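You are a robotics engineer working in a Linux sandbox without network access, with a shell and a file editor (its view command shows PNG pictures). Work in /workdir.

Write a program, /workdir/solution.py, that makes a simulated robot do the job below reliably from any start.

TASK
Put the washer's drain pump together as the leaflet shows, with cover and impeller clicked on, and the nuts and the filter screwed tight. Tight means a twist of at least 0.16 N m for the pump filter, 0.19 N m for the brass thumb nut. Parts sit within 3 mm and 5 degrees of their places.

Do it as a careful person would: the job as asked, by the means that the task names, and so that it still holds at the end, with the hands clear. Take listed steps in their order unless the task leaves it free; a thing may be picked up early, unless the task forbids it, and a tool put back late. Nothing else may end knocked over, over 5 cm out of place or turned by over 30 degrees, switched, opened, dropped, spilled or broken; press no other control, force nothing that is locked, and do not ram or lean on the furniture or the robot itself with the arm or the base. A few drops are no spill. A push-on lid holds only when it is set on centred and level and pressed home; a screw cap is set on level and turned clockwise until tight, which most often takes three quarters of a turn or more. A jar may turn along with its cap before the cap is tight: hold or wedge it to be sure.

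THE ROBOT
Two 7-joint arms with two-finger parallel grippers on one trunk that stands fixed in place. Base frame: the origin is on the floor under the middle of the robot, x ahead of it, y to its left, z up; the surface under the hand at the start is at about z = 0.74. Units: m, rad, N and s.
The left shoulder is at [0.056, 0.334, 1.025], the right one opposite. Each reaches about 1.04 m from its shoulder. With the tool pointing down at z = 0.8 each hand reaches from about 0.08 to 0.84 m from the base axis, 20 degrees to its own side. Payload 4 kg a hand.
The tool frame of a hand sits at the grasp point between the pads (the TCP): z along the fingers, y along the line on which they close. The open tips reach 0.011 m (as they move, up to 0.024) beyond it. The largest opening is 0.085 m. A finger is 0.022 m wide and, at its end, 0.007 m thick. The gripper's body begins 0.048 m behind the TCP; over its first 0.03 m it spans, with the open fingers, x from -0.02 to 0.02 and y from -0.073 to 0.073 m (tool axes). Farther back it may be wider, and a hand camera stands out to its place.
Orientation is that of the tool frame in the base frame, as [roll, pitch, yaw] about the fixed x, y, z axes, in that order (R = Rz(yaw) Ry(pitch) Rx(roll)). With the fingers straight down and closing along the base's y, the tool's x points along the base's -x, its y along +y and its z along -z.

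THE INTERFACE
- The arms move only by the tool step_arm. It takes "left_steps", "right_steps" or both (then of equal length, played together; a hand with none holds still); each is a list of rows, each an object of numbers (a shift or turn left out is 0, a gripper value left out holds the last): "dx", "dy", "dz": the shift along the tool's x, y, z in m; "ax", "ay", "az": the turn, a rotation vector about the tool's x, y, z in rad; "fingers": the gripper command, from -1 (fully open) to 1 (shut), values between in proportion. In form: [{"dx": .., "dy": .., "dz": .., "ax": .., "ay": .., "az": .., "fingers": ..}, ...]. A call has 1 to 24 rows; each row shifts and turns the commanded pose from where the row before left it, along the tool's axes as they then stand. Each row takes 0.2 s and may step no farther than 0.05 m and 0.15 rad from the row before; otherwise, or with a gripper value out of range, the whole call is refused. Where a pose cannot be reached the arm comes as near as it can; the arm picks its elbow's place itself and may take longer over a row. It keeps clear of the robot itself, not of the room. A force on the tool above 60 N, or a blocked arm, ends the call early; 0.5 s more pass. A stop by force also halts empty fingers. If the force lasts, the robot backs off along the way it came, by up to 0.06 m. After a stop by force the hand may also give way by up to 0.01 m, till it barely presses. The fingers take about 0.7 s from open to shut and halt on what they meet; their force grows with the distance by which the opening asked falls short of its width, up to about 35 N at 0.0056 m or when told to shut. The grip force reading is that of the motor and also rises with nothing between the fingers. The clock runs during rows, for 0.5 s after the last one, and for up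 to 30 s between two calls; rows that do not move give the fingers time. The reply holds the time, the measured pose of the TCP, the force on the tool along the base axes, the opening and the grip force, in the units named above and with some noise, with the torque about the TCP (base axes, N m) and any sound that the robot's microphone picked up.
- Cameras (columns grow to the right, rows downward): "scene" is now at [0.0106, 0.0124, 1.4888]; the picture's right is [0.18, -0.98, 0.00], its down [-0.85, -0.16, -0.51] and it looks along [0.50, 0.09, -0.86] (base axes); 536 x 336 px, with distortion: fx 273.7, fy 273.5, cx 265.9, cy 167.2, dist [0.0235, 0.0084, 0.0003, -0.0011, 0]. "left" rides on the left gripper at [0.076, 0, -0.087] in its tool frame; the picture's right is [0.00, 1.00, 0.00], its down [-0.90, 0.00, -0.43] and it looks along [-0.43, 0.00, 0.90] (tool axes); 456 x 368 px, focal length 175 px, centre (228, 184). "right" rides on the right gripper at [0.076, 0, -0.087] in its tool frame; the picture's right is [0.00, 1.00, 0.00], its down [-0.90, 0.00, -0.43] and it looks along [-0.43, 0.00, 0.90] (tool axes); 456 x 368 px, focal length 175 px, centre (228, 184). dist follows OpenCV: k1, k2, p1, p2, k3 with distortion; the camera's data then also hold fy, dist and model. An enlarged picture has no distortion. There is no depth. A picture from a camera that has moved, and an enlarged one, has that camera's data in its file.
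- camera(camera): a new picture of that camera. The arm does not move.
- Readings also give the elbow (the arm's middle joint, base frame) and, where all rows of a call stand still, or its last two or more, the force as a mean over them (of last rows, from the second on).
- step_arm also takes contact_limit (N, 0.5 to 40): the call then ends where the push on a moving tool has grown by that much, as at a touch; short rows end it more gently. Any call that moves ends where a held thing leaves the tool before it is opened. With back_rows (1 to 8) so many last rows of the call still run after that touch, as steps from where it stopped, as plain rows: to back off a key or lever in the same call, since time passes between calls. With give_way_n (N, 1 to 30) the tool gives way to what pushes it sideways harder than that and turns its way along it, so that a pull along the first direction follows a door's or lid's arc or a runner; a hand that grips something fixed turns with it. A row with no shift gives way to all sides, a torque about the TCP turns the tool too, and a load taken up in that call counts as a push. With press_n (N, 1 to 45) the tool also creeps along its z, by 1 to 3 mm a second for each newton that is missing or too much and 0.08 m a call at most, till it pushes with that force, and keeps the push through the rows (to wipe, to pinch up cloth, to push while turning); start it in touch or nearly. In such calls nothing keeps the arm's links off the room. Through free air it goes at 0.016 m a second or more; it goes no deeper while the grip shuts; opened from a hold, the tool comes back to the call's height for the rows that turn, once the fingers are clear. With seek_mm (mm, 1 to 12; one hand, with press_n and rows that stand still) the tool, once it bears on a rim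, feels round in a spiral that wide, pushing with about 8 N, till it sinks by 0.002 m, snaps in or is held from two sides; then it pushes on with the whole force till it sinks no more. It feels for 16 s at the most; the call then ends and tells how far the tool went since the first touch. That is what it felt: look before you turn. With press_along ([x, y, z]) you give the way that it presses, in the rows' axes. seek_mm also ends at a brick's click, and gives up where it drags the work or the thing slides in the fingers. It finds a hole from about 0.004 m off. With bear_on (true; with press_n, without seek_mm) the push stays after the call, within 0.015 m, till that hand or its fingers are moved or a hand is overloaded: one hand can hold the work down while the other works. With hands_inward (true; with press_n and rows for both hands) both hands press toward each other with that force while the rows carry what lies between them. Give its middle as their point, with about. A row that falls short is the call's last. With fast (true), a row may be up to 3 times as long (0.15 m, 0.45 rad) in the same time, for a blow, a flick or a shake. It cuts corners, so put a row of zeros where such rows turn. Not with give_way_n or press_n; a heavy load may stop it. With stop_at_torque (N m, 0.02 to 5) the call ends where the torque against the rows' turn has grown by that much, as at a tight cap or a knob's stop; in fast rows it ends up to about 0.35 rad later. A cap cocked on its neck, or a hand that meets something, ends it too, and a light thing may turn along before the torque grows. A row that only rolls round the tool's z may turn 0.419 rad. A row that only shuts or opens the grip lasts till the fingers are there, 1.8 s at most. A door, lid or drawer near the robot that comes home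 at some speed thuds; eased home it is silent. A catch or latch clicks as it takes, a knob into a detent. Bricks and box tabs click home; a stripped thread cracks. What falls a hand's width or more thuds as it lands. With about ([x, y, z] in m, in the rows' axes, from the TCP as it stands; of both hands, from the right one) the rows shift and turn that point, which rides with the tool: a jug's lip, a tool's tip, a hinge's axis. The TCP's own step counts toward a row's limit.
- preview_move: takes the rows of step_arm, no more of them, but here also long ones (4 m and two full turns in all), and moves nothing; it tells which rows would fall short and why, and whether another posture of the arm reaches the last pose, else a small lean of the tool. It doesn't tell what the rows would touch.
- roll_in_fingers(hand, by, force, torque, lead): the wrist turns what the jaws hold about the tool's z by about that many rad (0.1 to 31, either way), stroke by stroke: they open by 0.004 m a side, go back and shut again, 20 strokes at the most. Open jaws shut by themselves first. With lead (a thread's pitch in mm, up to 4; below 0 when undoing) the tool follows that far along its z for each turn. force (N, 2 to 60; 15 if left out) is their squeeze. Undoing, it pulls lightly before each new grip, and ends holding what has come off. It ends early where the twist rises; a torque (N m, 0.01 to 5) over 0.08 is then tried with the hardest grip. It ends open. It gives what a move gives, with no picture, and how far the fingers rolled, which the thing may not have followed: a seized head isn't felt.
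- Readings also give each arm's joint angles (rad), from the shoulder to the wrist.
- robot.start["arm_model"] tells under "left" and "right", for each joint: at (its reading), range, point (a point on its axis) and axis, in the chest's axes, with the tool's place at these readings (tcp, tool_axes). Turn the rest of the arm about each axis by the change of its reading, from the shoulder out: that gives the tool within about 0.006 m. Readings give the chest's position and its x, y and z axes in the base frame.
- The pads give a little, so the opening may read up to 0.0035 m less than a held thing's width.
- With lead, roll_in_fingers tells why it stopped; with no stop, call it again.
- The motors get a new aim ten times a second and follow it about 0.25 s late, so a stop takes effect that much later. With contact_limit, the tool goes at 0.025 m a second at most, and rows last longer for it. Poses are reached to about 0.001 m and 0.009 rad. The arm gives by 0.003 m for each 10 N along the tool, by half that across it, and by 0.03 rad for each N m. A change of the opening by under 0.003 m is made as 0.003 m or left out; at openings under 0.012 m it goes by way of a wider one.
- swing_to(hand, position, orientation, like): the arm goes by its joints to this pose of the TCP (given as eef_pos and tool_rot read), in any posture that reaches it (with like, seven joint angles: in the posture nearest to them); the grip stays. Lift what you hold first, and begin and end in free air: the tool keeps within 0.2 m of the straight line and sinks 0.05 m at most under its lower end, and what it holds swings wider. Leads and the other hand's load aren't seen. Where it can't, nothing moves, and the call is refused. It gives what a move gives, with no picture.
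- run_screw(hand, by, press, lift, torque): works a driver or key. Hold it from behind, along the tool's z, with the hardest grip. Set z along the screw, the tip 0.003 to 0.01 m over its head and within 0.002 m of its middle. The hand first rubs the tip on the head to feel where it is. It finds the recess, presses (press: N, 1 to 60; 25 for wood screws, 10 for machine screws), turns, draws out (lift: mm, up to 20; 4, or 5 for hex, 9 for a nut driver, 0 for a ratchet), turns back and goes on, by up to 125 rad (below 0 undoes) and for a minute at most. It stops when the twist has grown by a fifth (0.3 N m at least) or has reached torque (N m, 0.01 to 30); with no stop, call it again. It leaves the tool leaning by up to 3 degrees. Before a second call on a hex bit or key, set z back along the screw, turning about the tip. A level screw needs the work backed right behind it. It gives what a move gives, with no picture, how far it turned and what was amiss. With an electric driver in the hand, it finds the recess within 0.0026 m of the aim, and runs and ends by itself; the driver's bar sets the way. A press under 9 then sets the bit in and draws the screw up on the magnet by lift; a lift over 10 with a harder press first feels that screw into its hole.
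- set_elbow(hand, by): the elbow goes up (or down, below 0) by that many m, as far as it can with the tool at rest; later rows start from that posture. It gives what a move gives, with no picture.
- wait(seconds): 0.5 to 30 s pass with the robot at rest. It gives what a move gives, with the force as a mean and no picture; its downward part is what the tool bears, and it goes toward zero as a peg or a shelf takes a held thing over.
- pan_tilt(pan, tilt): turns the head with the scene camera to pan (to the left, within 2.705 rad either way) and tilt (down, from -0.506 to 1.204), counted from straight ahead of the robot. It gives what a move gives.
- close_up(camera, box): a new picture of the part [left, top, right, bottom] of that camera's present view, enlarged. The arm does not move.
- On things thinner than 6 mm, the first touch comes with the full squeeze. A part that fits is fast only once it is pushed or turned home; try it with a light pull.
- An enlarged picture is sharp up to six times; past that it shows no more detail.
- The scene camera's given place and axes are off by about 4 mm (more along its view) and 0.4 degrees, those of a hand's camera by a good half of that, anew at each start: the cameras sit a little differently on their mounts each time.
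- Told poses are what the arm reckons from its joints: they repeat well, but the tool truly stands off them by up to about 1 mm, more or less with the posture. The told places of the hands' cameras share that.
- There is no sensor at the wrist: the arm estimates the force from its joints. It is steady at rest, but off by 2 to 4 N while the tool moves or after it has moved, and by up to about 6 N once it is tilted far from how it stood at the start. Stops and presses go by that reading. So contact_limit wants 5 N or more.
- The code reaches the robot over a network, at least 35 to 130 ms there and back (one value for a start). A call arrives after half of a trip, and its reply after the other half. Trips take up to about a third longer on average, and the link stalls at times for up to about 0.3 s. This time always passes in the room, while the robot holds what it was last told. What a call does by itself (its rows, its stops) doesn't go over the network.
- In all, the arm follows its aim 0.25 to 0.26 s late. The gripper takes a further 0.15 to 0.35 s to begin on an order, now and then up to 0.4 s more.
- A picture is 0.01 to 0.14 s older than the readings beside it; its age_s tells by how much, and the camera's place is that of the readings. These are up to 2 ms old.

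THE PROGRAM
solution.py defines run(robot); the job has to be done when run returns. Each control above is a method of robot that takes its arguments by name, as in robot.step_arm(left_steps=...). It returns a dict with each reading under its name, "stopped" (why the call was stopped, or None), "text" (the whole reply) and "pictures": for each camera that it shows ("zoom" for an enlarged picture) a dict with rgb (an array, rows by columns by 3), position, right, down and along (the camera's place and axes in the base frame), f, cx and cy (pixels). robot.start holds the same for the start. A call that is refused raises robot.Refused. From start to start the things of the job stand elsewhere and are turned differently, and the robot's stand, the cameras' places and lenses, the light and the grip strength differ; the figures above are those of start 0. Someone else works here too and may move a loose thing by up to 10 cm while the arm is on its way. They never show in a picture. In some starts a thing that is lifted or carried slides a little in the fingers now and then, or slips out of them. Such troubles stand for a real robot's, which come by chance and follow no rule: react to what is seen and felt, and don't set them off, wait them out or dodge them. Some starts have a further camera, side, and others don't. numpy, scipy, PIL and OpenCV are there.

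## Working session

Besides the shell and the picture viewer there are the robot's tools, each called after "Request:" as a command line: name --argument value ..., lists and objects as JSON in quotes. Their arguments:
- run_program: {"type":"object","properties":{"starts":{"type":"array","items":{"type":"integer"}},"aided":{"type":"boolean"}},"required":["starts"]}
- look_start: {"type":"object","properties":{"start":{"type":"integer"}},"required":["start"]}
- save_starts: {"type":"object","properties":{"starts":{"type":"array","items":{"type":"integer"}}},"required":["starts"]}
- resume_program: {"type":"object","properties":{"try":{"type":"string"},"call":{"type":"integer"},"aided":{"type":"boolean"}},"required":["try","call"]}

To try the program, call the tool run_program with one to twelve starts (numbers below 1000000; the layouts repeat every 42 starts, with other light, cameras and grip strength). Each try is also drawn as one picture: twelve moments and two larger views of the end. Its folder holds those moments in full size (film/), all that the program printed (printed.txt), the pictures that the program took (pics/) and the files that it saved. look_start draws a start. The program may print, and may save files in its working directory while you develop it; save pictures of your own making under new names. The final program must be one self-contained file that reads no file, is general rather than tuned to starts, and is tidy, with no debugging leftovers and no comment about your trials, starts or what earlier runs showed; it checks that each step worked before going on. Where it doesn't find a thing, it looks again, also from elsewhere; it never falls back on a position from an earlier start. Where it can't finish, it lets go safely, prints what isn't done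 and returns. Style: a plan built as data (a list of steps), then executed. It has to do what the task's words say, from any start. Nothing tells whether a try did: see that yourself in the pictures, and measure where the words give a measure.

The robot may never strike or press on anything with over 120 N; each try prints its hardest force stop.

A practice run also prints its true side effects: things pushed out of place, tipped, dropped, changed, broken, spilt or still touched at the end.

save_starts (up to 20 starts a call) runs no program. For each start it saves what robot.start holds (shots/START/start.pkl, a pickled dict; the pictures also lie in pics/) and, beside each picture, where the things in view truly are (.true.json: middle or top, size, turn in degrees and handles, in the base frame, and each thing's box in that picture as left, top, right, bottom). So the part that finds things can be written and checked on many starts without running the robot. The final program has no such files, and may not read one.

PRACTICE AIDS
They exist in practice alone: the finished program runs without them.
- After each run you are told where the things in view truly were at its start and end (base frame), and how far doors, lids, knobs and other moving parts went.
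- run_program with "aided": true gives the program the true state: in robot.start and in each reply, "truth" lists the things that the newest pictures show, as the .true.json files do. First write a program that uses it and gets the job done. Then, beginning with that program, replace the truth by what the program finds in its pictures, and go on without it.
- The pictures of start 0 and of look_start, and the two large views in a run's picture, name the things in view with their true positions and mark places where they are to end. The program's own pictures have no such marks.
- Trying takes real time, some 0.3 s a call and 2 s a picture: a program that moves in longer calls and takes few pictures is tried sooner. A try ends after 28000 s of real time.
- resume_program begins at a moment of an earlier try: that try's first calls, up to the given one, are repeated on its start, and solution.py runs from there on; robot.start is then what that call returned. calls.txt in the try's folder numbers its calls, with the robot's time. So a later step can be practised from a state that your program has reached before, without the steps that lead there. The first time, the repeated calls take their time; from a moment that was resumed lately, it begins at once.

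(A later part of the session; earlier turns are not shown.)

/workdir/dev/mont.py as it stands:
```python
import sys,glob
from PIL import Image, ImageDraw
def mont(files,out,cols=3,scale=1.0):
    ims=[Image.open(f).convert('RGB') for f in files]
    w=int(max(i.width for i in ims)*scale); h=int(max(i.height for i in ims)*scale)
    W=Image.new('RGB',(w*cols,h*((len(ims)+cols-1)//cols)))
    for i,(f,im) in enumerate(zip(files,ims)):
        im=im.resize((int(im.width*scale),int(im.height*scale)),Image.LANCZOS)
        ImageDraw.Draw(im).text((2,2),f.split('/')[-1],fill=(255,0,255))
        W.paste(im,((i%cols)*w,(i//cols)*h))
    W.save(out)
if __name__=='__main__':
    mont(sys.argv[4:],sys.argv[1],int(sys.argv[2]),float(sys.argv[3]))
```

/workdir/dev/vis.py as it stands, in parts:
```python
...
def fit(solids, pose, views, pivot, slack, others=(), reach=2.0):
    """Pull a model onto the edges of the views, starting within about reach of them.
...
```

Request:
run_program --starts '[1,2,3,4]' --aided true

```text
start 1: the program ran to its end; ended at 1092 s after 654 calls; force stops 0; side effects: none; picture: runs/019_start1/film.png
truly, at the start (base frame, m): magnet rotor middle [0.403, 0.325, 0.767], turned -40.0 degrees; shaft guide middle [0.483, 0.268, 0.748], turned 151.0 degrees; seal ring middle [0.454, 0.184, 0.744], turned 112.0 degrees; pump housing middle [0.682, -0.103, 0.776], turned 91.0 degrees; coil cover middle [0.411, 0.088, 0.751], turned 120.0 degrees; impeller middle [0.628, 0.233, 0.748], turned -118.0 degrees; pump filter middle [0.457, -0.029, 0.766], turned 54.0 degrees; brass thumb nut middle [0.769, -0.24, 0.747], turned -149.0 degrees; brass thumb nut middle [0.484, 0.099, 0.747], turned 97.0 degrees
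truly, at the end (base frame, m): magnet rotor middle [0.6, 0.07, 0.795], turned -55.0 degrees; shaft guide middle [0.6, 0.07, 0.802], turned 131.0 degrees; seal ring middle [0.6, 0.069, 0.804], turned 47.0 degrees; pump housing middle [0.6, 0.07, 0.845], turned -90.0 degrees; coil cover middle [0.544, 0.07, 0.777], turned 90.0 degrees; impeller middle [0.6, 0.07, 0.819], turned -120.0 degrees; pump filter middle [0.6, 0.07, 0.878], turned -162.0 degrees; brass thumb nut middle [0.6, 0.003, 0.822], turned -180.0 degrees; brass thumb nut middle [0.6, 0.137, 0.822], turned -27.0 degrees
brass thumb nut stalls 3 turns 6.22 left 0.4
brass thumb nut stalls 3 turns 6.07 left 0.1
Once more, as the pump filter does not go in.
Once more, as the pump filter is nowhere to be seen.
Once more, as the pump filter is nowhere to be seen.
NOT DONE the pump filter could not be fitted

start 2: the program ran to its end; ended at 973 s after 619 calls; force stops 0; side effects: none; picture: runs/019_start2/film.png
truly, at the start (base frame, m): magnet rotor middle [0.615, 0.171, 0.767], turned 29.0 degrees; shaft guide middle [0.762, -0.011, 0.748], turned -157.0 degrees; seal ring middle [0.486, 0.102, 0.744], turned -139.0 degrees; pump housing middle [0.559, -0.31, 0.776], turned -109.0 degrees; coil cover middle [0.735, 0.207, 0.751], turned -115.0 degrees; impeller middle [0.775, 0.07, 0.748], turned 33.0 degrees; pump filter middle [0.51, -0.084, 0.766], turned 54.0 degrees; brass thumb nut middle [0.616, 0.123, 0.747], turned -5.0 degrees; brass thumb nut middle [0.73, -0.172, 0.747], turned -158.0 degrees
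truly, at the end (base frame, m): magnet rotor middle [0.65, 0.02, 0.795], turned 45.0 degrees; shaft guide middle [0.65, 0.02, 0.802], turned 16.0 degrees; seal ring middle [0.65, 0.02, 0.804], turned -96.0 degrees; pump housing middle [0.65, 0.02, 0.845], turned -90.0 degrees; coil cover middle [0.594, 0.02, 0.777], turned -90.0 degrees; impeller middle [0.65, 0.02, 0.819], turned -74.0 degrees; pump filter middle [0.65, 0.02, 0.878], turned 177.0 degrees; brass thumb nut middle [0.65, 0.087, 0.822], turned 174.0 degrees; brass thumb nut middle [0.65, -0.047, 0.822], turned 147.0 degrees
brass thumb nut stalls 3 turns 6.02 left 0.3
brass thumb nut stalls 3 turns 6.08 left 0.9
Once more, as the left hand was stopped: stopped in row 1 (left hand): the held thing left the tool; the commanded pose is now the measured one.
Once more, as the pump filter is nowhere to be seen.
Once more, as the pump filter is nowhere to be seen.
NOT DONE the pump filter could not be fitted

start 3: the program ran to its end; ended at 1116 s after 679 calls; force stops 0; side effects: none; picture: runs/019_start3/film.png
truly, at the start (base frame, m): magnet rotor middle [0.425, -0.079, 0.767], turned -108.0 degrees; shaft guide middle [0.348, 0.176, 0.748], turned -26.0 degrees; seal ring middle [0.65, 0.253, 0.744], turned 101.0 degrees; pump housing middle [0.643, -0.211, 0.776], turned -83.0 degrees; coil cover middle [0.624, 0.365, 0.751], turned 136.0 degrees; impeller middle [0.713, 0.078, 0.748], turned -163.0 degrees; pump filter middle [0.453, -0.238, 0.766], turned -147.0 degrees; brass thumb nut middle [0.674, -0.01, 0.747], turned 115.0 degrees; brass thumb nut middle [0.434, 0.026, 0.747], turned -147.0 degrees
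truly, at the end (base frame, m): magnet rotor middle [0.601, 0.02, 0.795], turned -104.0 degrees; shaft guide middle [0.6, 0.02, 0.802], turned -26.0 degrees; seal ring middle [0.6, 0.019, 0.804], turned 131.0 degrees; pump housing middle [0.6, 0.021, 0.845], turned -91.0 degrees; coil cover middle [0.544, 0.02, 0.777], turned 90.0 degrees; impeller middle [0.601, 0.02, 0.819], turned -11.0 degrees; pump filter middle [0.6, 0.021, 0.878], turned -156.0 degrees; brass thumb nut middle [0.6, 0.087, 0.822], turned -162.0 degrees; brass thumb nut middle [0.6, -0.047, 0.822], turned -97.0 degrees
Once more, as the shaft guide does not sit right.
Once more, as the seal ring is not seen on its seat.
brass thumb nut stalls 3 turns 6.37 left -0.3
brass thumb nut stalls 3 turns 6.08 left -0.6
Once more, as the right hand was stopped: stopped in row 2 (right hand): the arm was blocked; the commanded pose is now the measured one.
Once more, as the pump filter is nowhere to be seen.
Once more, as the pump filter is nowhere to be seen.
NOT DONE the pump filter could not be fitted

start 4: the program ran to its end; ended at 450 s after 370 calls; force stops 0; side effects: none; picture: runs/019_start4/film.png
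truly, at the start (base frame, m): magnet rotor middle [0.682, 0.372, 0.767], turned 120.0 degrees; shaft guide middle [0.684, -0.019, 0.748], turned -16.0 degrees; seal ring middle [0.716, 0.259, 0.744], turned 40.0 degrees; pump housing middle [0.641, -0.147, 0.776], turned -96.0 degrees; coil cover middle [0.457, 0.075, 0.751], turned 127.0 degrees; impeller middle [0.501, 0.2, 0.748], turned -134.0 degrees; pump filter middle [0.502, -0.184, 0.766], turned 174.0 degrees; brass thumb nut middle [0.713, 0.142, 0.747], turned 151.0 degrees; brass thumb nut middle [0.56, 0.192, 0.747], turned -150.0 degrees
truly, at the end (base frame, m): magnet rotor middle [0.6, 0.07, 0.795], turned 89.0 degrees; shaft guide middle [0.6, 0.07, 0.802], turned -86.0 degrees; seal ring middle [0.597, 0.067, 0.818], turned 40.0 degrees; pump housing middle [0.332, 0.072, 0.779], turned 124.0 degrees; coil cover middle [0.544, 0.07, 0.777], turned 90.0 degrees; impeller middle [0.6, 0.07, 0.819], turned -166.0 degrees; pump filter middle [0.502, -0.184, 0.766], turned 174.0 degrees; brass thumb nut middle [0.713, 0.142, 0.747], turned 151.0 degrees; brass thumb nut middle [0.56, 0.192, 0.747], turned -150.0 degrees
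Once more, as the seal ring is not where it was.
Once more, as the seal ring is not seen on its seat.
Once more, as the pump housing is not seen in the fingers.
Once more, as the pump housing is nowhere to be seen.
Once more, as the pump housing is nowhere to be seen.
NOT DONE the pump housing could not be fitted
```

```bash
cd /workdir
cd runs; for s in 1 2 3 4; do echo == $s; grep -h "   aim\|inspect\|STATE" 019_start$s/log.txt | cut -c1-150; done
```

```text
== 1
STATE survey after call 33
   aim coil cover true-prior [-2.2  0.1  0.1] tilt 0 vs 0 true-fit [-1.7  0.2  0.3] tilt 0 vs 0
   inspect coil cover 1.7 [0.8 0.1]
STATE done0 after call 56
   aim magnet rotor true-prior [-1.   0.5  0.6] tilt 0 vs 0 true-fit [-1.1  0.6  0.8] tilt 0 vs 1
   inspect magnet rotor 0.7 [0.4 0.1]
STATE done1 after call 73
   aim shaft guide true-prior [-1.  -0.   0.7] tilt 0 vs 0 true-fit [-0.7 -0.4  0.4] tilt 0 vs 0
   inspect shaft guide 2.8 [ 0.1 -0.4]
STATE done2 after call 90
   aim impeller true-prior [ 0.1 -0.   0.1] tilt 0 vs 0 true-fit [-1.1  0.7 -0.2] tilt 0 vs 0
   inspect impeller 1.4 [-0.2 -0.9]
STATE done3 after call 112
   aim seal ring true-prior [-0.1 -0.1 -0.1] tilt 0 vs 0 true-fit [-1.4 -1.4  0.9] tilt 0 vs 0
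   inspect seal ring -0.0 [ 0.4 -0.2]
STATE done4 after call 131
   aim pump housing true-prior [-0.8 -0.3  0.4] tilt 0 vs 0 true-fit [-0.7 -0.1  0.8] tilt 0 vs 0
   aim pump housing true-prior [-1.3 -0.5  1.1] tilt 0 vs 0 true-fit [-1.1 -0.5  0.8] tilt 0 vs 0
   inspect pump housing 1.3 [0.4 0.5]
STATE done5 after call 155
   aim brass thumb nut true-prior [-1.   0.2  0.7] tilt 0 vs 0 true-fit [-1.5 -1.2  0.5] tilt 0 vs 0
   inspect brass thumb nut 6.6 [0.3 0.5]
   inspect brass thumb nut 0.4 [0.8 1.3]
STATE done6 after call 317
   aim brass thumb nut true-prior [-0.8  0.8  0.1] tilt 1 vs 0 true-fit [-0.5 -0.8 -1. ] tilt 1 vs 0
   inspect brass thumb nut 6.5 [0.6 0. ]
   inspect brass thumb nut 0.1 [0.8 1.1]
STATE done7 after call 489
   aim pump filter true-prior [-3.2  0.4  1.4] tilt 1 vs 0 true-fit [-0.6  0.5  1.2] tilt 1 vs 1
   aim pump filter true-prior [-0.6  0.5  1.8] tilt 0 vs 0 true-fit [-0.6  0.   1.4] tilt 0 vs 0
   aim pump filter true-prior [-2.6  0.5  0.7] tilt 1 vs 1 true-fit [-1.7 -0.1  1. ] tilt 1 vs 2
   aim pump filter true-prior [-0.8 -0.6  1.4] tilt 0 vs 0 true-fit [-1.  -0.2  1.3] tilt 0 vs 1
   aim pump filter true-prior [-0.8  0.5  1.3] tilt 0 vs 0 true-fit [-1.3  0.5  1.2] tilt 0 vs 0
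== 2
STATE survey after call 23
   aim coil cover true-prior [ 0.6 -0.4 -1.7] tilt 0 vs 0 true-fit [-0.4 -0.5 -1.3] tilt 0 vs 0
   inspect coil cover 1.5 [-0.3  0.6]
STATE done0 after call 59
   aim magnet rotor true-prior [ 0.8 -0.8 -1. ] tilt 0 vs 0 true-fit [ 1.3 -0.2 -2. ] tilt 0 vs 0
   inspect magnet rotor 1.0 [0.5 0.1]
STATE done1 after call 75
   aim shaft guide true-prior [ 1.  -0.2 -0.5] tilt 0 vs 0 true-fit [ 0.3 -0.1 -1.1] tilt 0 vs 0
   inspect shaft guide 3.8 [-0.2 -0.8]
STATE done2 after call 107
   aim impeller true-prior [-1.1 -1.1 -1.4] tilt 0 vs 0 true-fit [-0.1 -1.6 -1.4] tilt 0 vs 0
   aim impeller true-prior [-0.2 -2.3 -1.7] tilt 0 vs 0 true-fit [ 0.  -2.1 -1.9] tilt 0 vs 0
   inspect impeller 1.7 [0.6 0. ]
STATE done3 after call 146
   aim seal ring true-prior [ 1.2 -0.2 -0.8] tilt 0 vs 0 true-fit [-0.6 -0.3  0.4] tilt 0 vs 0
   inspect seal ring 0.5 [-0.4  0.1]
STATE done4 after call 163
   aim pump housing true-prior [-0.5 -0.6  0.2] tilt 0 vs 0 true-fit [-0.4 -0.7  0.3] tilt 0 vs 0
   inspect pump housing 1.4 [ 0.8 -0.1]
STATE done5 after call 180
   aim brass thumb nut true-prior [-0.9 -1.  -0.4] tilt 0 vs 0 true-fit [ 1.  -1.2 -1.2] tilt 0 vs 0
   aim brass thumb nut true-prior [ 0.  -1.  -0.8] tilt 1 vs 1 true-fit [ 0.  -1.3 -1.1] tilt 1 vs 1
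   inspect brass thumb nut 6.2 [-0.2 -0.2]
   inspect brass thumb nut 0.3 [0.5 0.5]
STATE done6 after call 334
   aim brass thumb nut true-prior [ 0.1 -0.2  0.2] tilt 0 vs 0 true-fit [-0.1  0.  -0.4] tilt 0 vs 0
   inspect brass thumb nut 6.8 [-0.1  1.3]
   inspect brass thumb nut 0.9 [ 0.4 -0.7]
STATE done7 after call 483
   aim pump filter true-prior [ 0.1 -0.9 -0.2] tilt 1 vs 1 true-fit [ 0.3 -0.3 -0.2] tilt 1 vs 2
== 3
STATE survey after call 36
   aim coil cover true-prior [-0.9  0.7 -0.3] tilt 0 vs 0 true-fit [-0.4 -0.  -0.1] tilt 0 vs 0
   inspect coil cover 2.1 [ 1.  -0.4]
STATE done0 after call 58
   aim magnet rotor true-prior [ 0.7 -0.3 -0.8] tilt 0 vs 0 true-fit [ 0.1 -0.5 -0.5] tilt 0 vs 0
   inspect magnet rotor 0.3 [ 0.  -0.6]
STATE done1 after call 76
   aim shaft guide true-prior [-0.5  1.4 -0.5] tilt 0 vs 0 true-fit [-1.4  1.8  0.6] tilt 0 vs 0
   inspect shaft guide 4.6 [1.3 0.6]
STATE done2 after call 98
   aim impeller true-prior [-0.3  1.  -1.2] tilt 0 vs 0 true-fit [-1.5  0.8 -0.3] tilt 0 vs 0
   inspect impeller 0.7 [-0.9  0.4]
STATE done3 after call 145
   aim seal ring true-prior [ 1.3  0.5 -0.7] tilt 0 vs 0 true-fit [-1.3  0.4  1.4] tilt 0 vs 0
   aim seal ring true-prior [-1.5 -0.3  1.4] tilt 0 vs 0 true-fit [-1.9 -0.1  2. ] tilt 0 vs 0
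STATE done4 after call 168
   aim pump housing true-prior [0.5 0.9 0.2] tilt 0 vs 0 true-fit [-0.1  0.5  0.9] tilt 0 vs 1
   aim pump housing true-prior [ 1.8  1.6 -1.6] tilt 8 vs 3 true-fit [ 0.4  1.8 -5.2] tilt 8 vs 3
   aim pump housing true-prior [ 0.2  0.9 -5.1] tilt 6 vs 0 true-fit [ 0.3  1.2 -4.9] tilt 6 vs 0
   inspect pump housing 1.1 [0.6 0.8]
STATE done5 after call 223
   aim brass thumb nut true-prior [-0.1  0.1  0.1] tilt 0 vs 0 true-fit [-0.4 -0.8 -0.2] tilt 0 vs 0
   inspect brass thumb nut 5.6 [-0.5  0.2]
   inspect brass thumb nut -0.3 [1.2 0.3]
STATE done6 after call 394
   aim brass thumb nut true-prior [-2.6  0.   0.6] tilt 0 vs 0 true-fit [-2.2  0.3  0.2] tilt 0 vs 0
   inspect brass thumb nut 5.7 [1.2 0.3]
   inspect brass thumb nut -0.6 [0.8 0.6]
STATE done7 after call 543
   aim pump filter true-prior [-1.1  1.9  0.1] tilt 1 vs 0 true-fit [-0.3  1.4  0.6] tilt 1 vs 1
== 4
STATE survey after call 30
   aim coil cover true-prior [-1.   1.3 -0.2] tilt 0 vs 0 true-fit [-1.2  1.5 -0.4] tilt 0 vs 0
   inspect coil cover 1.3 [-0. -0.]
STATE done0 after call 53
   aim magnet rotor true-prior [ 0.   0.2 -0.5] tilt 0 vs 0 true-fit [ 0.4  0.6 -0.7] tilt 0 vs 0
   inspect magnet rotor 0.5 [0.4 0. ]
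STATE done1 after call 70
   aim shaft guide true-prior [-1.1 -0.2  0.4] tilt 0 vs 0 true-fit [-0.7 -0.3  0.1] tilt 0 vs 0
   inspect shaft guide 3.7 [0.2 0.9]
STATE done2 after call 87
   aim impeller true-prior [-0.2  0.3 -0.7] tilt 0 vs 0 true-fit [-0.8  1.2 -1.1] tilt 0 vs 0
   inspect impeller 0.9 [ 0.2 -0.6]
STATE done3 after call 110
   aim seal ring true-prior [-1.2  1.5 -1.3] tilt 0 vs 0 true-fit [-1.   1.  -0.4] tilt 0 vs 0
STATE done4 after call 200
   aim pump housing true-prior [-0.3  0.9 -0.1] tilt 0 vs 0 true-fit [-0.7  1.1  0.3] tilt 0 vs 0
   aim pump housing true-prior [-6.4  1.  -1.7] tilt 10 vs 1 true-fit [-6.4  1.  -1.7] tilt 10 vs 1
```

```bash
cd /workdir/runs; for s in 1 2 3; do echo == $s; awk '/STATE done7/{f=1} f' 019_start$s/log.txt | awk '{print} /Once more/{exit}' | cut -c1-250 | head -48; done
```

```text
== 1
STATE done7 after call 489
#491 t784 step_ l n1  p[599.2   4.2 133.6] h-50 f[-0.5  0.5  0.4] tz-0.130 g72.4/0 
#492 t788 step_ l n19  p[444.9 -46.1  84. ] h-127 f[0.3 2.1 2.1] tz-0.230 g72.4/0 
   fit57 filter share 0.92 at [474.7  -2.8  18.8] rot [  84.4   42.5 -102.3] moved [-0.4 -0.5 -0. ] [-0.1  0.  -0. ]
#494 t789 step_ l n1  p[441.3 -47.4  83.9] h-127 f[0.9 1.8 1.9] tz-0.110 g72.4/0 
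#495 t792 step_ l n12 {'contact_limit': 8} p[441.1 -47.2  37.5] h-127 f[0.5 2.2 1.8] tz-0.240 g72.4/0 
#496 t793 step_ l n1  p[441.3 -47.3  38. ] h-127 f[0.5 2.3 1.8] tz-0.240 g72.4/0 
#497 t795 step_ l n1  p[441.3 -47.4  38.4] h-127 f[0.6 2.3 1.9] tz-0.240 g58.0/40 
#498 t800 step_ l n24  p[555.8  40.6 207. ] h-25 f[-0.1  0.5  0.6] tz-0.140 g58.0/40 
#499 t802 step_ l n6  p[589.9  66.2 205.6] h15 f[-0.1  1.8  0.8] tz-0.320 g58.0/40 
   fit58 body share 0.91 at [600.5  70.3   1.3] rot [-0.  -0.3  0.1] moved [1.3 1.7 1. ] [ 0.  -0.   0.1]
   fit59 filter share 0.89 at [596.6  68.8 145.3] rot [ 0.8 -0.3 14.6] moved [ 0.8  0.2 -1.3] [0.2 0.  0.9]
   aim pump filter true-prior [-3.2  0.4  1.4] tilt 1 vs 0 true-fit [-0.6  0.5  1.2] tilt 1 vs 1
#502 t803 step_ l n1  p[591.5  67.5 206. ] h16 f[-0.9  1.9  1.1] tz-0.390 g58.0/40 
   fit60 body share 0.95 at [600.4  70.2   1.1] rot [-0.  -0.3 -0. ] moved [1.2 1.7 0.8] [ 0.  -0.   0.1]
   fit61 filter share 0.90 at [598.6  68.9 145.4] rot [-0.  -0.3 14.7] moved [ 0.7  0.4 -1. ] [ 0.2 -0.  -0.1]
   aim pump filter true-prior [-0.6  0.5  1.8] tilt 0 vs 0 true-fit [-0.6  0.   1.4] tilt 0 vs 0
#505 t804 step_ l n1  p[591.7  67.2 205.5] h16 f[-0.7  1.8  1.1] tz-0.350 g58.0/40 
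#506 t808 step_ l n16 {'contact_limit': 8} p[593.6  68.8 165. ] h16 f[2.6 1.7 1.6] tz-0.370 g57.6/40 stopped in row 16 (left hand): TOUCH
#507 t826 step_ l n5 {'press_n': 12, 'press_along': [-0.6925369985634012, -0.01485412710683083, 0.7212294090847168], 'seek_mm': 3} p[593.6  68.6 165. ] h17 f[3.7 4.4 4.5] tz-0.330 g57.6/39 the left tool went since the first touch: [0.0, -0.0002, 0.0]
#508 t827 step_ l n2 {'contact_limit': 8} p[593.6  68.7 165. ] h16 f[0.  2.6 1.5] tz-0.420 g57.6/39 stopped in row 2 (left hand): TOUCH
#509 t844 step_ l n5 {'press_n': 12, 'press_along': [-0.6925369985634012, -0.014132890390888164, 0.7212439025946733], 'seek_mm': 3} p[593.4  68.8 164.8] h15 f[ 1.4 12.   8.9] tz-0.220 g57.6/39 the left tool went since the first touch: [-0.0002, 0.000
#510 t846 step_ l n2 {'contact_limit': 8} p[593.4  68.8 164.8] h15 f[-0.2  1.6  0.5] tz-0.260 g57.6/39 stopped in row 2 (left hand): TOUCH
#511 t851 step_ l n5 {'press_n': 12, 'press_along': [-0.7032794192004101, -0.013217007623070723, 0.7107906648505069], 'seek_mm': 3} p[593.3  68.8 164.8] h15 f[-0.1  1.6  1. ] tz-0.290 g57.6/40 the left tool went since the first touch: [-0.0001, 0.0, 
   lower False [1.6 1.6 3. ]
#512 t852 step_ l n1  p[592.8  69.2 208.7] h15 f[ 1.5  1.7 -2.1] tz-0.310 g57.6/39 
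   fit62 body share 0.87 at [601.3  68.9   1.2] rot [-0.1 -0.3 -0.1] moved [2.1 0.3 1. ] [-0.  -0.  -0.1]
   fit63 filter share 0.75 at [600.6  69.5 147.9] rot [-1.2 -1.5 16.6] moved [ 0.6  0.  -1. ] [ 0.3 -0.1 -2.7]
   aim pump filter true-prior [-2.6  0.5  0.7] tilt 1 vs 1 true-fit [-1.7 -0.1  1. ] tilt 1 vs 2
#515 t853 step_ l n1  p[593.   67.7 205.9] h14 f[0.8 1.5 0.4] tz-0.300 g57.6/40 
#516 t857 step_ l n16 {'contact_limit': 8} p[593.8  68.5 165.3] h14 f[0.3 2.  0. ] tz-0.310 g57.6/40 stopped in row 16 (left hand): TOUCH
#517 t874 step_ l n5 {'press_n': 12, 'press_along': [-0.6910928497368357, 0.004042158724250483, 0.7227546845199052], 'seek_mm': 3} p[593.8  68.  165.2] h18 f[1.3 4.3 7.4] tz-0.400 g57.6/39 the left tool went since the first touch: [0.0001, -0.0004, 0
#518 t876 step_ l n2 {'contact_limit': 8} p[593.8  68.  165.2] h17 f[ 1.3  3.6 -0.5] tz-0.410 g57.6/40 stopped in row 2 (left hand): TOUCH
#519 t893 step_ l n5 {'press_n': 12, 'press_along': [-0.6961352386273568, 0.006168681782300511, 0.7178841667750457], 'seek_mm': 3} p[593.9  68.3 165.2] h15 f[10.6  0.9  1.4] tz-0.390 g57.6/40 the left tool went since the first touch: [0.0001, 0.0003,
#520 t894 step_ l n2 {'contact_limit': 8} p[593.9  68.6 165.2] h12 f[ 0.5  2.6 -0.2] tz-0.420 g57.6/39 stopped in row 2 (left hand): TOUCH
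#521 t911 step_ l n5 {'press_n': 12, 'press_along': [-0.6816387600233341, 0.0077503817838840555, 0.731647819935285], 'seek_mm': 3} p[593.9  68.4 165.2] h15 f[1.6 6.  6.5] tz-0.420 g57.6/39 the left tool went since the first touch: [0.0, -0.0002, -0.0
   lower False [1.4 1.1 3. ]
#522 t912 step_ l n1  p[592.1  64.5 203.6] h17 f[-0.3  1.7  0.5] tz-0.310 g58.0/39 
#523 t913 step_ l n1  p[593.9  69.1 208.5] h15 f[-0.7  2.5  0. ] tz-0.400 g58.0/39 
   fit64 body share 0.92 at [600.5  70.    1.1] rot [-0.  -0.3 -0. ] moved [1.3 1.5 0.8] [ 0.  -0.1  0. ]
   fit65 filter share 0.89 at [599.9  70.5 147.6] rot [-0.5  0.1 17.6] moved [ 0.2 -0.5 -0.6] [ 0.1 -0.  -0.4]
   aim pump filter true-prior [-0.8 -0.6  1.4] tilt 0 vs 0 true-fit [-1.  -0.2  1.3] tilt 0 vs 1
#526 t914 step_ l n1  p[592.4  66.5 206.3] h14 f[0.1 2.9 0.3] tz-0.300 g58.0/39 
   fit66 body share 0.91 at [600.6  70.1   1.1] rot [-0.  -0.3 -0. ] moved [1.4 1.5 0.8] [-0.  -0.   0.1]
   fit67 filter share 0.90 at [599.1  68.5 145.8] rot [-0.  -0.3 17.6] moved [ 0.5  0.  -0.6] [ 0.1 -0.  -0. ]
   aim pump filter true-prior [-0.8  0.5  1.3] tilt 0 vs 0 true-fit [-1.3  0.5  1.2] tilt 0 vs 0
#529 t916 step_ l n1  p[592.5  66.7 205. ] h14 f[-0.3  2.6  0.8] tz-0.300 g58.0/39 
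#530 t916 step_ l n1  p[592.5  66.6 206.1] h14 f[-0.4  2.3  0.3] tz-0.300 g58.0/40 
== 2
STATE done7 after call 483
#484 t785 step_ r n19  p[ 380.  -429.   261.2] h-0 f[ 0.1 -0.2  0.7] tz-0.010 g34.3/0 
#486 t787 step_ l n1  p[378.  428.5 259.9] h0 f[-1.7  0.6  1. ] tz0.110 g72.5/0 
#487 t792 step_ l n22  p[499.2 -98.6  85. ] h-126 f[-1.1  0.1  1.1] tz0.040 g72.5/0 
   fit55 filter share 0.82 at [529.4 -55.6  18.3] rot [  84.2   42.7 -102.2] moved [ 0.1  0.5 -0.2] [-0.1  0.   0.1]
#489 t793 step_ l n1  p[499.3 -96.9  87.3] h-126 f[-0.8  0.1  0.2] tz0.040 g72.5/0 
#490 t794 step_ l n1  p[499.7 -95.3  86.7] h-126 f[-0.3 -0.5  0.1] tz0.030 g72.5/0 
#491 t794 step_ l n1  p[499.3 -96.4  86.6] h-126 f[-0.5 -0.2  0.7] tz-0.020 g72.5/0 
#492 t797 step_ l n13 {'contact_limit': 8} p[499.2 -96.6  36.9] h-126 f[0.8 0.  1.4] tz0.140 g72.5/0 
#493 t798 step_ l n1  p[499.2 -96.6  37. ] h-126 f[0.8 0.1 1.3] tz0.140 g72.5/0 
#494 t799 step_ l n1  p[499.3 -96.6  37.1] h-126 f[0.8 0.1 1.4] tz0.140 g72.5/0 
#495 t800 step_ l n1  p[499.3 -96.6  38.4] h-126 f[0.3 0.  0. ] tz0.020 g72.5/0 
#496 t802 step_ l n1  p[499.  -96.6  38.3] h-126 f[0.  0.4 2.4] tz0.020 g57.7/39 
#497 t807 step_ l n24  p[597.8 -15.8 202.4] h-50 f[ 0.  -1.8 -1.5] tz0.410 g57.7/39 
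#498 t809 step_ l n8  p[639.2  17.8 200.7] h-2 f[-1.1 -0.6  0.3] tz0.510 g57.7/40 
   fit56 body share 0.66 at [651.   20.5  -0.8] rot [ 0.4 -0.2 -0. ] moved [ 1.2  0.7 -0.4] [-0.1  0.   0.1]
   fit57 filter share 0.78 at [649.1  19.7 146.7] rot [ 1.6 -0.2 -0.8] moved [ 0.5 -0.2 -0.7] [ 0.  -0.1  1.2]
   aim pump filter true-prior [ 0.1 -0.9 -0.2] tilt 1 vs 1 true-fit [ 0.3 -0.3 -0.2] tilt 1 vs 2
#501 t811 step_ l n1  p[640.6  19.5 198.1] h1 f[-1.9 -1.3 -0.5] tz0.470 g57.7/38 
#502 t815 step_ l n16 {'contact_limit': 8} p[640.9  19.5 157.2] h2 f[-0.5 -0.7  0.6] tz0.390 g57.7/39 stopped in row 16 (left hand): TOUCH
#503 t832 step_ l n5 {'press_n': 12, 'press_along': [-0.926122310804056, -0.012669550577965132, 0.3770105408594138], 'seek_mm': 3} p[640.9  19.8 157.1] h-0 f[0.  1.4 6.5] tz0.390 g57.7/39 the left tool went since the first touch: [0.0, 0.0004, -0.000
#504 t833 step_ l n2 {'contact_limit': 8} p[640.9  19.9 157. ] h-0 f[-1.1  0.6 13.9] tz0.410 g57.7/39 
#505 t839 step_ l n5 {'press_n': 12, 'press_along': [-0.9283689672491667, -0.012482693316337586, 0.3714501891455784], 'seek_mm': 3} p[641.   19.9 157.1] h-1 f[-0.6 -1.2 -1.2] tz0.350 g57.7/39 the left tool went since the first touch: [0.0, 0.0001, 0.
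#506 t840 step_ l n2 {'contact_limit': 8} p[640.9  19.6 157.1] h1 f[ 0.4 -0.2 -0.5] tz0.210 g57.7/38 stopped in row 2 (left hand): TOUCH
#507 t857 step_ l n5 {'press_n': 12, 'press_along': [-0.926499071042854, -0.01301451756414185, 0.3760719262179791], 'seek_mm': 3} p[640.9  19.8 156.9] h0 f[ 2.2 10.5  5. ] tz0.320 g57.7/39 the left tool went since the first touch: [-0.0001, 0.0001, -
   lower False [0.2 0.7 2.7]
#508 t859 step_ l n1  p[639.2  20.  168.7] h-3 f[  8.6   9.8 -44.2] tz0.420 g58.1/37 
#509 t860 step_ l n1  p[637.8   9.2 227.3] h3 f[-1.1  0.  -0.7] tz0.260 g0.0/13 stopped in row 1 (left hand): the held thing left the tool
>> Once more, as the left hand was stopped: stopped in row 1 (left hand): the held thing left the tool; the commanded pose is now the measured one.
== 3
STATE done7 after call 543
#544 t932 step_ l n14  p[377.9 429.5 260.8] h0 f[-0.5 -1.6  0.1] tz0.200 g34.4/0 
#546 t933 step_ r n1  p[ 379.8 -430.1  259.2] h-0 f[ 0.5 -0.2 -0.6] tz0.140 g72.3/0 
#547 t937 step_ r n13  p[ 471.6 -225.    84.4] h33 f[-0.9 -1.3 -0.6] tz-0.070 g72.3/0 
   fit70 filter share 0.89 at [ 425.6 -255.6   19.2] rot [-23.2  76.5  28.1] moved [0.8 0.1 0.3] [ 0.  -0.   0.7]
#549 t938 step_ r n1  p[ 471.6 -225.    84.3] h34 f[-1.2 -1.  -0.9] tz-0.020 g72.3/0 
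#550 t941 step_ r n12 {'contact_limit': 8} p[ 471.6 -225.6   38.5] h34 f[-0.8 -1.6  0.2] tz0.080 g72.3/0 
#551 t942 step_ r n1  p[ 471.7 -225.5   38.9] h34 f[-0.8 -1.5  0.2] tz0.100 g72.3/0 
#552 t943 step_ r n1  p[ 471.8 -225.1   39. ] h34 f[-0.4 -2.3 -1. ] tz-0.040 g72.3/0 
#553 t945 step_ r n1  p[ 472.3 -225.2   39.4] h34 f[-0.8 -2.5  2. ] tz-0.030 g57.9/30 
#554 t949 step_ r n19  p[590.   15.9 206.4] h31 f[ 1.8 -1.   2.2] tz0.210 g57.9/31 
   fit71 body share 0.85 at [598.7  20.9   1.3] rot [ 0.2 -0.2 -0.1] moved [-0.2 -0.1  0.6] [ 0.  -0.1 -0.1]
   fit72 filter share 0.87 at [596.9  20.6 147.6] rot [ 1.   0.2 29.3] moved [ 0.6  0.9 -1.2] [ 0.1 -0.1  1.4]
   aim pump filter true-prior [-1.1  1.9  0.1] tilt 1 vs 0 true-fit [-0.3  1.4  0.6] tilt 1 vs 1
#557 t950 step_ r n1  p[591.3  16.8 204.3] h31 f[ 1.9 -0.7  1.9] tz0.270 g57.9/30 
#558 t954 step_ r n16 {'contact_limit': 8} p[591.8  17.8 163.1] h31 f[1.4 1.6 1.1] tz0.180 g57.9/30 stopped in row 16 (right hand): TOUCH
#559 t963 step_ r n5 {'press_n': 12, 'press_along': [-0.6874703962130864, -0.017857689882575023, 0.725992807982751], 'seek_mm': 3} p[591.6  17.8 162.9] h31 f[-0.5 -0.9  2.9] tz0.270 g57.9/30 the right tool went since the first touch: [-0.0002, 0.0, -
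#560 t965 step_ r n2 {'contact_limit': 8} p[591.7  17.8 163. ] h31 f[-1.  -1.6  3.3] tz0.320 g57.9/30 stopped in row 2 (right hand): TOUCH
#561 t971 step_ r n5 {'press_n': 12, 'press_along': [-0.6946980259753357, -0.018406824685663126, 0.7190659507381524], 'seek_mm': 3} p[591.5  17.7 162.8] h31 f[-1.2 -0.3  3.4] tz0.160 g57.9/30 the right tool went since the first touch: [-0.0002, -0.00
#562 t972 step_ r n2 {'contact_limit': 8} p[591.8  17.8 163. ] h31 f[-3.  -3.   9.9] tz0.180 g57.9/31 
#563 t989 step_ r n5 {'press_n': 12, 'press_along': [-0.6910928497368357, -0.019218000288666964, 0.7225104438743597], 'seek_mm': 3} p[591.4  18.3 162.8] h27 f[ 2.4 -1.1  4.4] tz0.200 g57.9/30 the right tool went since the first touch: [-0.0001, 0.000
   lower False [0.3 1.5 2.4]
#564 t990 step_ r n2  p[591.8  19.1 163.7] h24 f[4.3 0.1 1.4] tz0.040 g57.9/30 stops so far: 1 | stopped in row 2 (right hand): the arm was blocked
>> Once more, as the right hand was stopped: stopped in row 2 (right hand): the arm was blocked; the commanded pose is now the measured one.
```

```bash
cd /workdir/runs; echo == 4; awk '/aim seal ring/{f=1} f' 019_start4/log.txt | awk '{print} /Once more/{exit}' | cut -c1-220; awk '/aim pump housing/{f=1} f' 019_start4/log.txt | awk '{print} /Once more/{exit}' | cut -c1-260; echo == 3;  awk '/aim seal ring/{f=1} f' 019_start3/log.txt | awk '{print} /Once more/{exit}' | cut -c1-220; awk '/aim pump housing/{f=1} f' 019_start3/log.txt | awk '{print} /STATE/{exit}' | cut -c1-260
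```

```text
== 4
   aim seal ring true-prior [-1.2  1.5 -1.3] tilt 0 vs 0 true-fit [-1.   1.  -0.4] tilt 0 vs 0
#192 t226 step_ l n1  p[601.4  71.2 116.3] h-30 f[-0.9 -0.9  1.4] tz0.150 g36.4/3 
#193 t227 step_ l n3 {'contact_limit': 8} p[601.1  69.9 110.4] h-30 f[-2.  -1.9  2.5] tz0.080 g36.4/3 
   lower True [-0.4 -0.7 -1. ]
#194 t228 step_ l n1  p[601.   70.7 110.2] h-30 f[-1.8 -1.4  1. ] tz0.150 g44.4/0 
#195 t229 step_ l n1  p[601.3  70.6 109.3] h-30 f[-2.6 -2.8  1.1] tz0.170 g66.5/0 
#196 t230 step_ l n1  p[600.9  70.7 139.8] h-30 f[-0.7 -1.2  1.6] tz0.100 g66.5/0 
   fit48 ring share 0.36 at [600.7  70.6  57. ] rot [-0.2  0.2 15.5] moved [-0.3 -0.  -0.8] [-0.2  0.2 -0. ]
>> Once more, as the seal ring is not seen on its seat.
   aim pump housing true-prior [-0.3  0.9 -0.1] tilt 0 vs 0 true-fit [-0.7  1.1  0.3] tilt 0 vs 0
#234 t269 step_ r n1  p[601.1  70.4 172.2] h151 f[-1.1 -1.1 -1.9] tz0.150 g55.6/36 
#235 t270 step_ r n9 {'contact_limit': 8} p[601.4  70.4 168.8] h151 f[ 0.3 -1.3 -0.8] tz0.050 g55.6/35 stopped in row 5 (right hand): TOUCH
#236 t285 step_ r n5 {'press_n': 12, 'press_along': [0.004999979166692707, -0.003592600953326276, 0.9999810465337444], 'seek_mm': 3} p[597.7  75.6 165.8] h150 f[-1.5 -3.1  0.8] tz0.020 g55.3/34 the right tool went since the first touch: [-0.0035, 0.0053, -0.00
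#237 t286 step_ r n7 {'contact_limit': 8} p[597.2  75.1 165.8] h150 f[-2.1 -4.   2.2] tz0.000 g55.3/34 stopped in row 5 (right hand): TOUCH
#238 t303 step_ r n5 {'press_n': 12, 'press_along': [0.001999998666666932, 0.02459012555063492, 0.9996956165407235], 'seek_mm': 3} p[592.6  71.9 165. ] h150 f[ 4.3 -0.7  4.4] tz-0.260 g55.3/34 the right tool went since the first touch: [-0.0049, -0.0034, -0.00
#239 t305 step_ r n8 {'contact_limit': 8} p[591.7  71.9 165.3] h149 f[ 2.5 -0.8 -1.1] tz-0.210 g55.3/34 stopped in row 4 (right hand): TOUCH
#240 t322 step_ r n5 {'press_n': 12, 'press_along': [0.013999542671148512, -0.029585434997662186, 0.9994642138871195], 'seek_mm': 3} p[590.4  75.9 164.4] h148 f[1.  1.  5.6] tz0.140 g55.3/34 the right tool went since the first touch: [-0.0008, 0.0039, -0.0007]
   lower False [-11.1   5.3  17.1]
#241 t323 step_ r n1  p[590.7  79.4 167.5] h147 f[ 3.7 -0.5 -3.1] tz-0.100 g55.3/35 
#242 t324 step_ r n1  p[587.9  74.2 174.3] h149 f[ 1.2 -3.1 -3.6] tz0.030 g55.3/34 
   fit59 body share 0.71 at [599.3  68.8   1.1] rot [ 0.   0.1 -0.5] moved [-1.8 -1.8  0.8] [ 0.1  0.1 -0.7]
   fit60 housing share 0.29 at [587.   71.9  93.1] rot [-1.4  0.3 -0.5] moved [ 0.3 -0.4 -1.1] [-0.1 -0.1 -0.8]
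   aim pump housing true-prior [-6.4  1.  -1.7] tilt 10 vs 1 true-fit [-6.4  1.  -1.7] tilt 10 vs 1
>> Once more, as the pump housing is not seen in the fingers.
== 3
   aim seal ring true-prior [ 1.3  0.5 -0.7] tilt 0 vs 0 true-fit [-1.3  0.4  1.4] tilt 0 vs 0
#157 t197 step_ l n1  p[598.2  20.1 115.6] h-15 f[ 1.7 -0.6  2.2] tz0.100 g36.8/3 
   fit44 body share 0.81 at [599.9  19.9   0.2] rot [-0.1  0.1  0.1] moved [-0.1  0.  -0.1] [0. 0. 0.]
   fit45 ring share 0.87 at [600.9  19.5  92.7] rot [-0.3 -0.4 30.2] moved [ 0.4 -0.2 -0.6] [ 0.   0.2 -0.2]
   aim seal ring true-prior [-1.5 -0.3  1.4] tilt 0 vs 0 true-fit [-1.9 -0.1  2. ] tilt 0 vs 0
#160 t198 step_ l n1  p[597.2  21.2 114.7] h-15 f[ 0.9 -1.4  1.2] tz0.080 g36.8/3 
#161 t199 step_ l n3 {'contact_limit': 8} p[598.1  20.4 110.6] h-15 f[ 0.4 -0.9  6.1] tz0.040 g37.1/3 
   lower True [ 0.5 -0.2  0.5]
#162 t202 step_ l n1  p[597.8  20.5 110.3] h-15 f[ 0.7 -1.2  2. ] tz0.040 g41.9/1 
#163 t203 step_ l n1  p[597.8  20.5 110.3] h-15 f[ 0.7 -1.1  2. ] tz0.030 g65.9/0 
#164 t204 step_ l n1  p[597.9  19.8 140.8] h-15 f[ 1.9 -1.2  2. ] tz-0.100 g65.9/0 
   fit46 ring share 0.35 at [600.4  19.3  61.3] rot [-0.   0.7 30.3] moved [-0.  -0.8  1.4] [0.1 0.5 0. ]
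>> Once more, as the seal ring is not seen on its seat.
   aim pump housing true-prior [0.5 0.9 0.2] tilt 0 vs 0 true-fit [-0.1  0.5  0.9] tilt 0 vs 1
#201 t241 step_ r n1  p[599.5  20.2 174.2] h1 f[-1.3 -1.9 -1.1] tz0.070 g56.0/31 
#202 t242 step_ r n1  p[599.6  21.4 172.5] h1 f[-1.7 -1.2 -0.5] tz0.170 g56.0/30 
#203 t244 step_ r n9 {'contact_limit': 8} p[599.7  21.4 168.9] h1 f[-1.6 -1.5  0.4] tz0.160 g56.0/30 stopped in row 5 (right hand): TOUCH
#204 t261 step_ r n5 {'press_n': 12, 'press_along': [-0.004999979166692708, 0.0035926009533262756, 0.9999810465337442], 'seek_mm': 3} p[601.6  21.3 166.9] h2 f[-0.1  2.4  6.9] tz0.060 g56.0/30 the right tool went since the first touch: [0.0017, 0.0001, -0.0022
#205 t262 step_ r n8 {'contact_limit': 8} p[602.4  21.7 166.5] h1 f[ 0.7 -0.4  1.2] tz0.100 g56.0/31 stopped in row 4 (right hand): TOUCH
#206 t279 step_ r n5 {'press_n': 12, 'press_along': [-0.001999998666666933, -0.001592649731182057, 0.9999967317307428], 'seek_mm': 3} p[601.2  21.7 166.2] h3 f[ 2.8 10.3  6.4] tz0.120 g56.0/30 the right tool went since the first touch: [-0.0014, 0.0, -0.0004]
#207 t281 step_ r n7 {'contact_limit': 8} p[600.7  21.9 165.8] h3 f[ 0.7 -0.1  0.7] tz0.040 g56.0/31 stopped in row 4 (right hand): TOUCH
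#208 t298 step_ r n5 {'press_n': 12, 'press_along': [-0.006999942833473393, -0.008592337335725725, 0.9999385843837796], 'seek_mm': 3} p[602.4  22.7 163.5] h5 f[4.  4.4 5.5] tz0.040 g56.0/31 the right tool went since the first touch: [0.0016, 0.0008, -0.0021]
   lower False [ 3.2  1.7 15.5]
#209 t299 step_ r n1  p[601.   22.9 165.6] h7 f[ 1.3  4.  -1.7] tz-0.080 g56.0/30 
#210 t300 step_ r n1  p[602.5  19.3 175.3] h5 f[-1.3 -0.7 -2.4] tz0.090 g56.0/31 
   fit54 body share 0.74 at [600.3  20.9   0.5] rot [-0.   0.   0.1] moved [ 0.   0.2 -0.4] [-0.  -0.1 -0.1]
   fit55 housing share 0.37 at [606.   15.9  93.7] rot [-2.6 -0.7  4.9] moved [-0.2 -0.3  0.1] [-0.   0.3  0. ]
   aim pump housing true-prior [ 1.8  1.6 -1.6] tilt 8 vs 3 true-fit [ 0.4  1.8 -5.2] tilt 8 vs 3
#213 t301 step_ r n1  p[598.6  20.6 176.6] h0 f[-0.3 -0.6 -0.6] tz-0.040 g56.0/30 
   fit56 body share 0.73 at [599.9  20.9   0.6] rot [-0.1 -0.   0.1] moved [-0.4  0.1  0.1] [-0.  -0.   0.1]
   fit57 housing share 0.38 at [600.6  21.4  95.1] rot [ 0.4  0.  -0. ] moved [-0.2 -0.2 -0.2] [ 0.1  0.2 -0.1]
   aim pump housing true-prior [ 0.2  0.9 -5.1] tilt 6 vs 0 true-fit [ 0.3  1.2 -4.9] tilt 6 vs 0
#216 t302 step_ r n1  p[598.6  21.  176.2] h1 f[ 0.  -0.3 -0.4] tz0.010 g56.0/31 
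#217 t303 step_ r n1  p[597.6  20.9 175.6] h1 f[ 0.4 -0.8  0.1] tz0.000 g56.0/31 
#218 t305 step_ r n9 {'contact_limit': 8} p[598.4  21.  167. ] h0 f[-0.7 -2.   1.5] tz0.150 g56.0/31 stopped in row 6 (right hand): TOUCH
#219 t311 step_ r n5 {'press_n': 12, 'press_along': [0.006999942833473393, 0.005592487416806864, 0.9999598616368663], 'seek_mm': 3} p[593.   24.9 160.9] h-0 f[-0.5 -0.2  0.3] tz-0.020 g56.0/31 the right tool went since the first touch: [-0.005, 0.004, -0.006] 
#220 t313 step_ r n4 {'contact_limit': 8} p[593.1  22.7 149.2] h0 f[-1.  -2.9  1.9] tz-0.340 g56.0/30 
   lower True [-4.7  2.  -1.9]
#221 t314 step_ r n1  p[592.9  24.7 149.2] h1 f[-0.9 -1.   0.8] tz0.040 g64.3/0 
#222 t315 step_ r n1  p[592.9  24.4 178.8] h1 f[-1.3 -0.8  0.3] tz0.170 g64.3/0 
   fit58 housing share 0.63 at [600.5  21.8  70.7] rot [ 0.1 -0.2 -0.3] moved [0.6 0.8 1.4] [ 0.1 -0.2 -0.4]
   inspect pump housing 1.1 [0.6 0.8]
STATE done5 after call 223
```

```bash
cd /workdir/runs; python3 ../dev/mont.py /tmp/m.jpg 3 0.7 019_start4/fit047_ring.jpg 019_start4/fit048_ring.jpg 019_start3/fit045_ring.jpg 019_start3/fit046_ring.jpg 019_start3/fit052_body.jpg 019_start3/fit053_housing.jpg
```

```text
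(no output)
```

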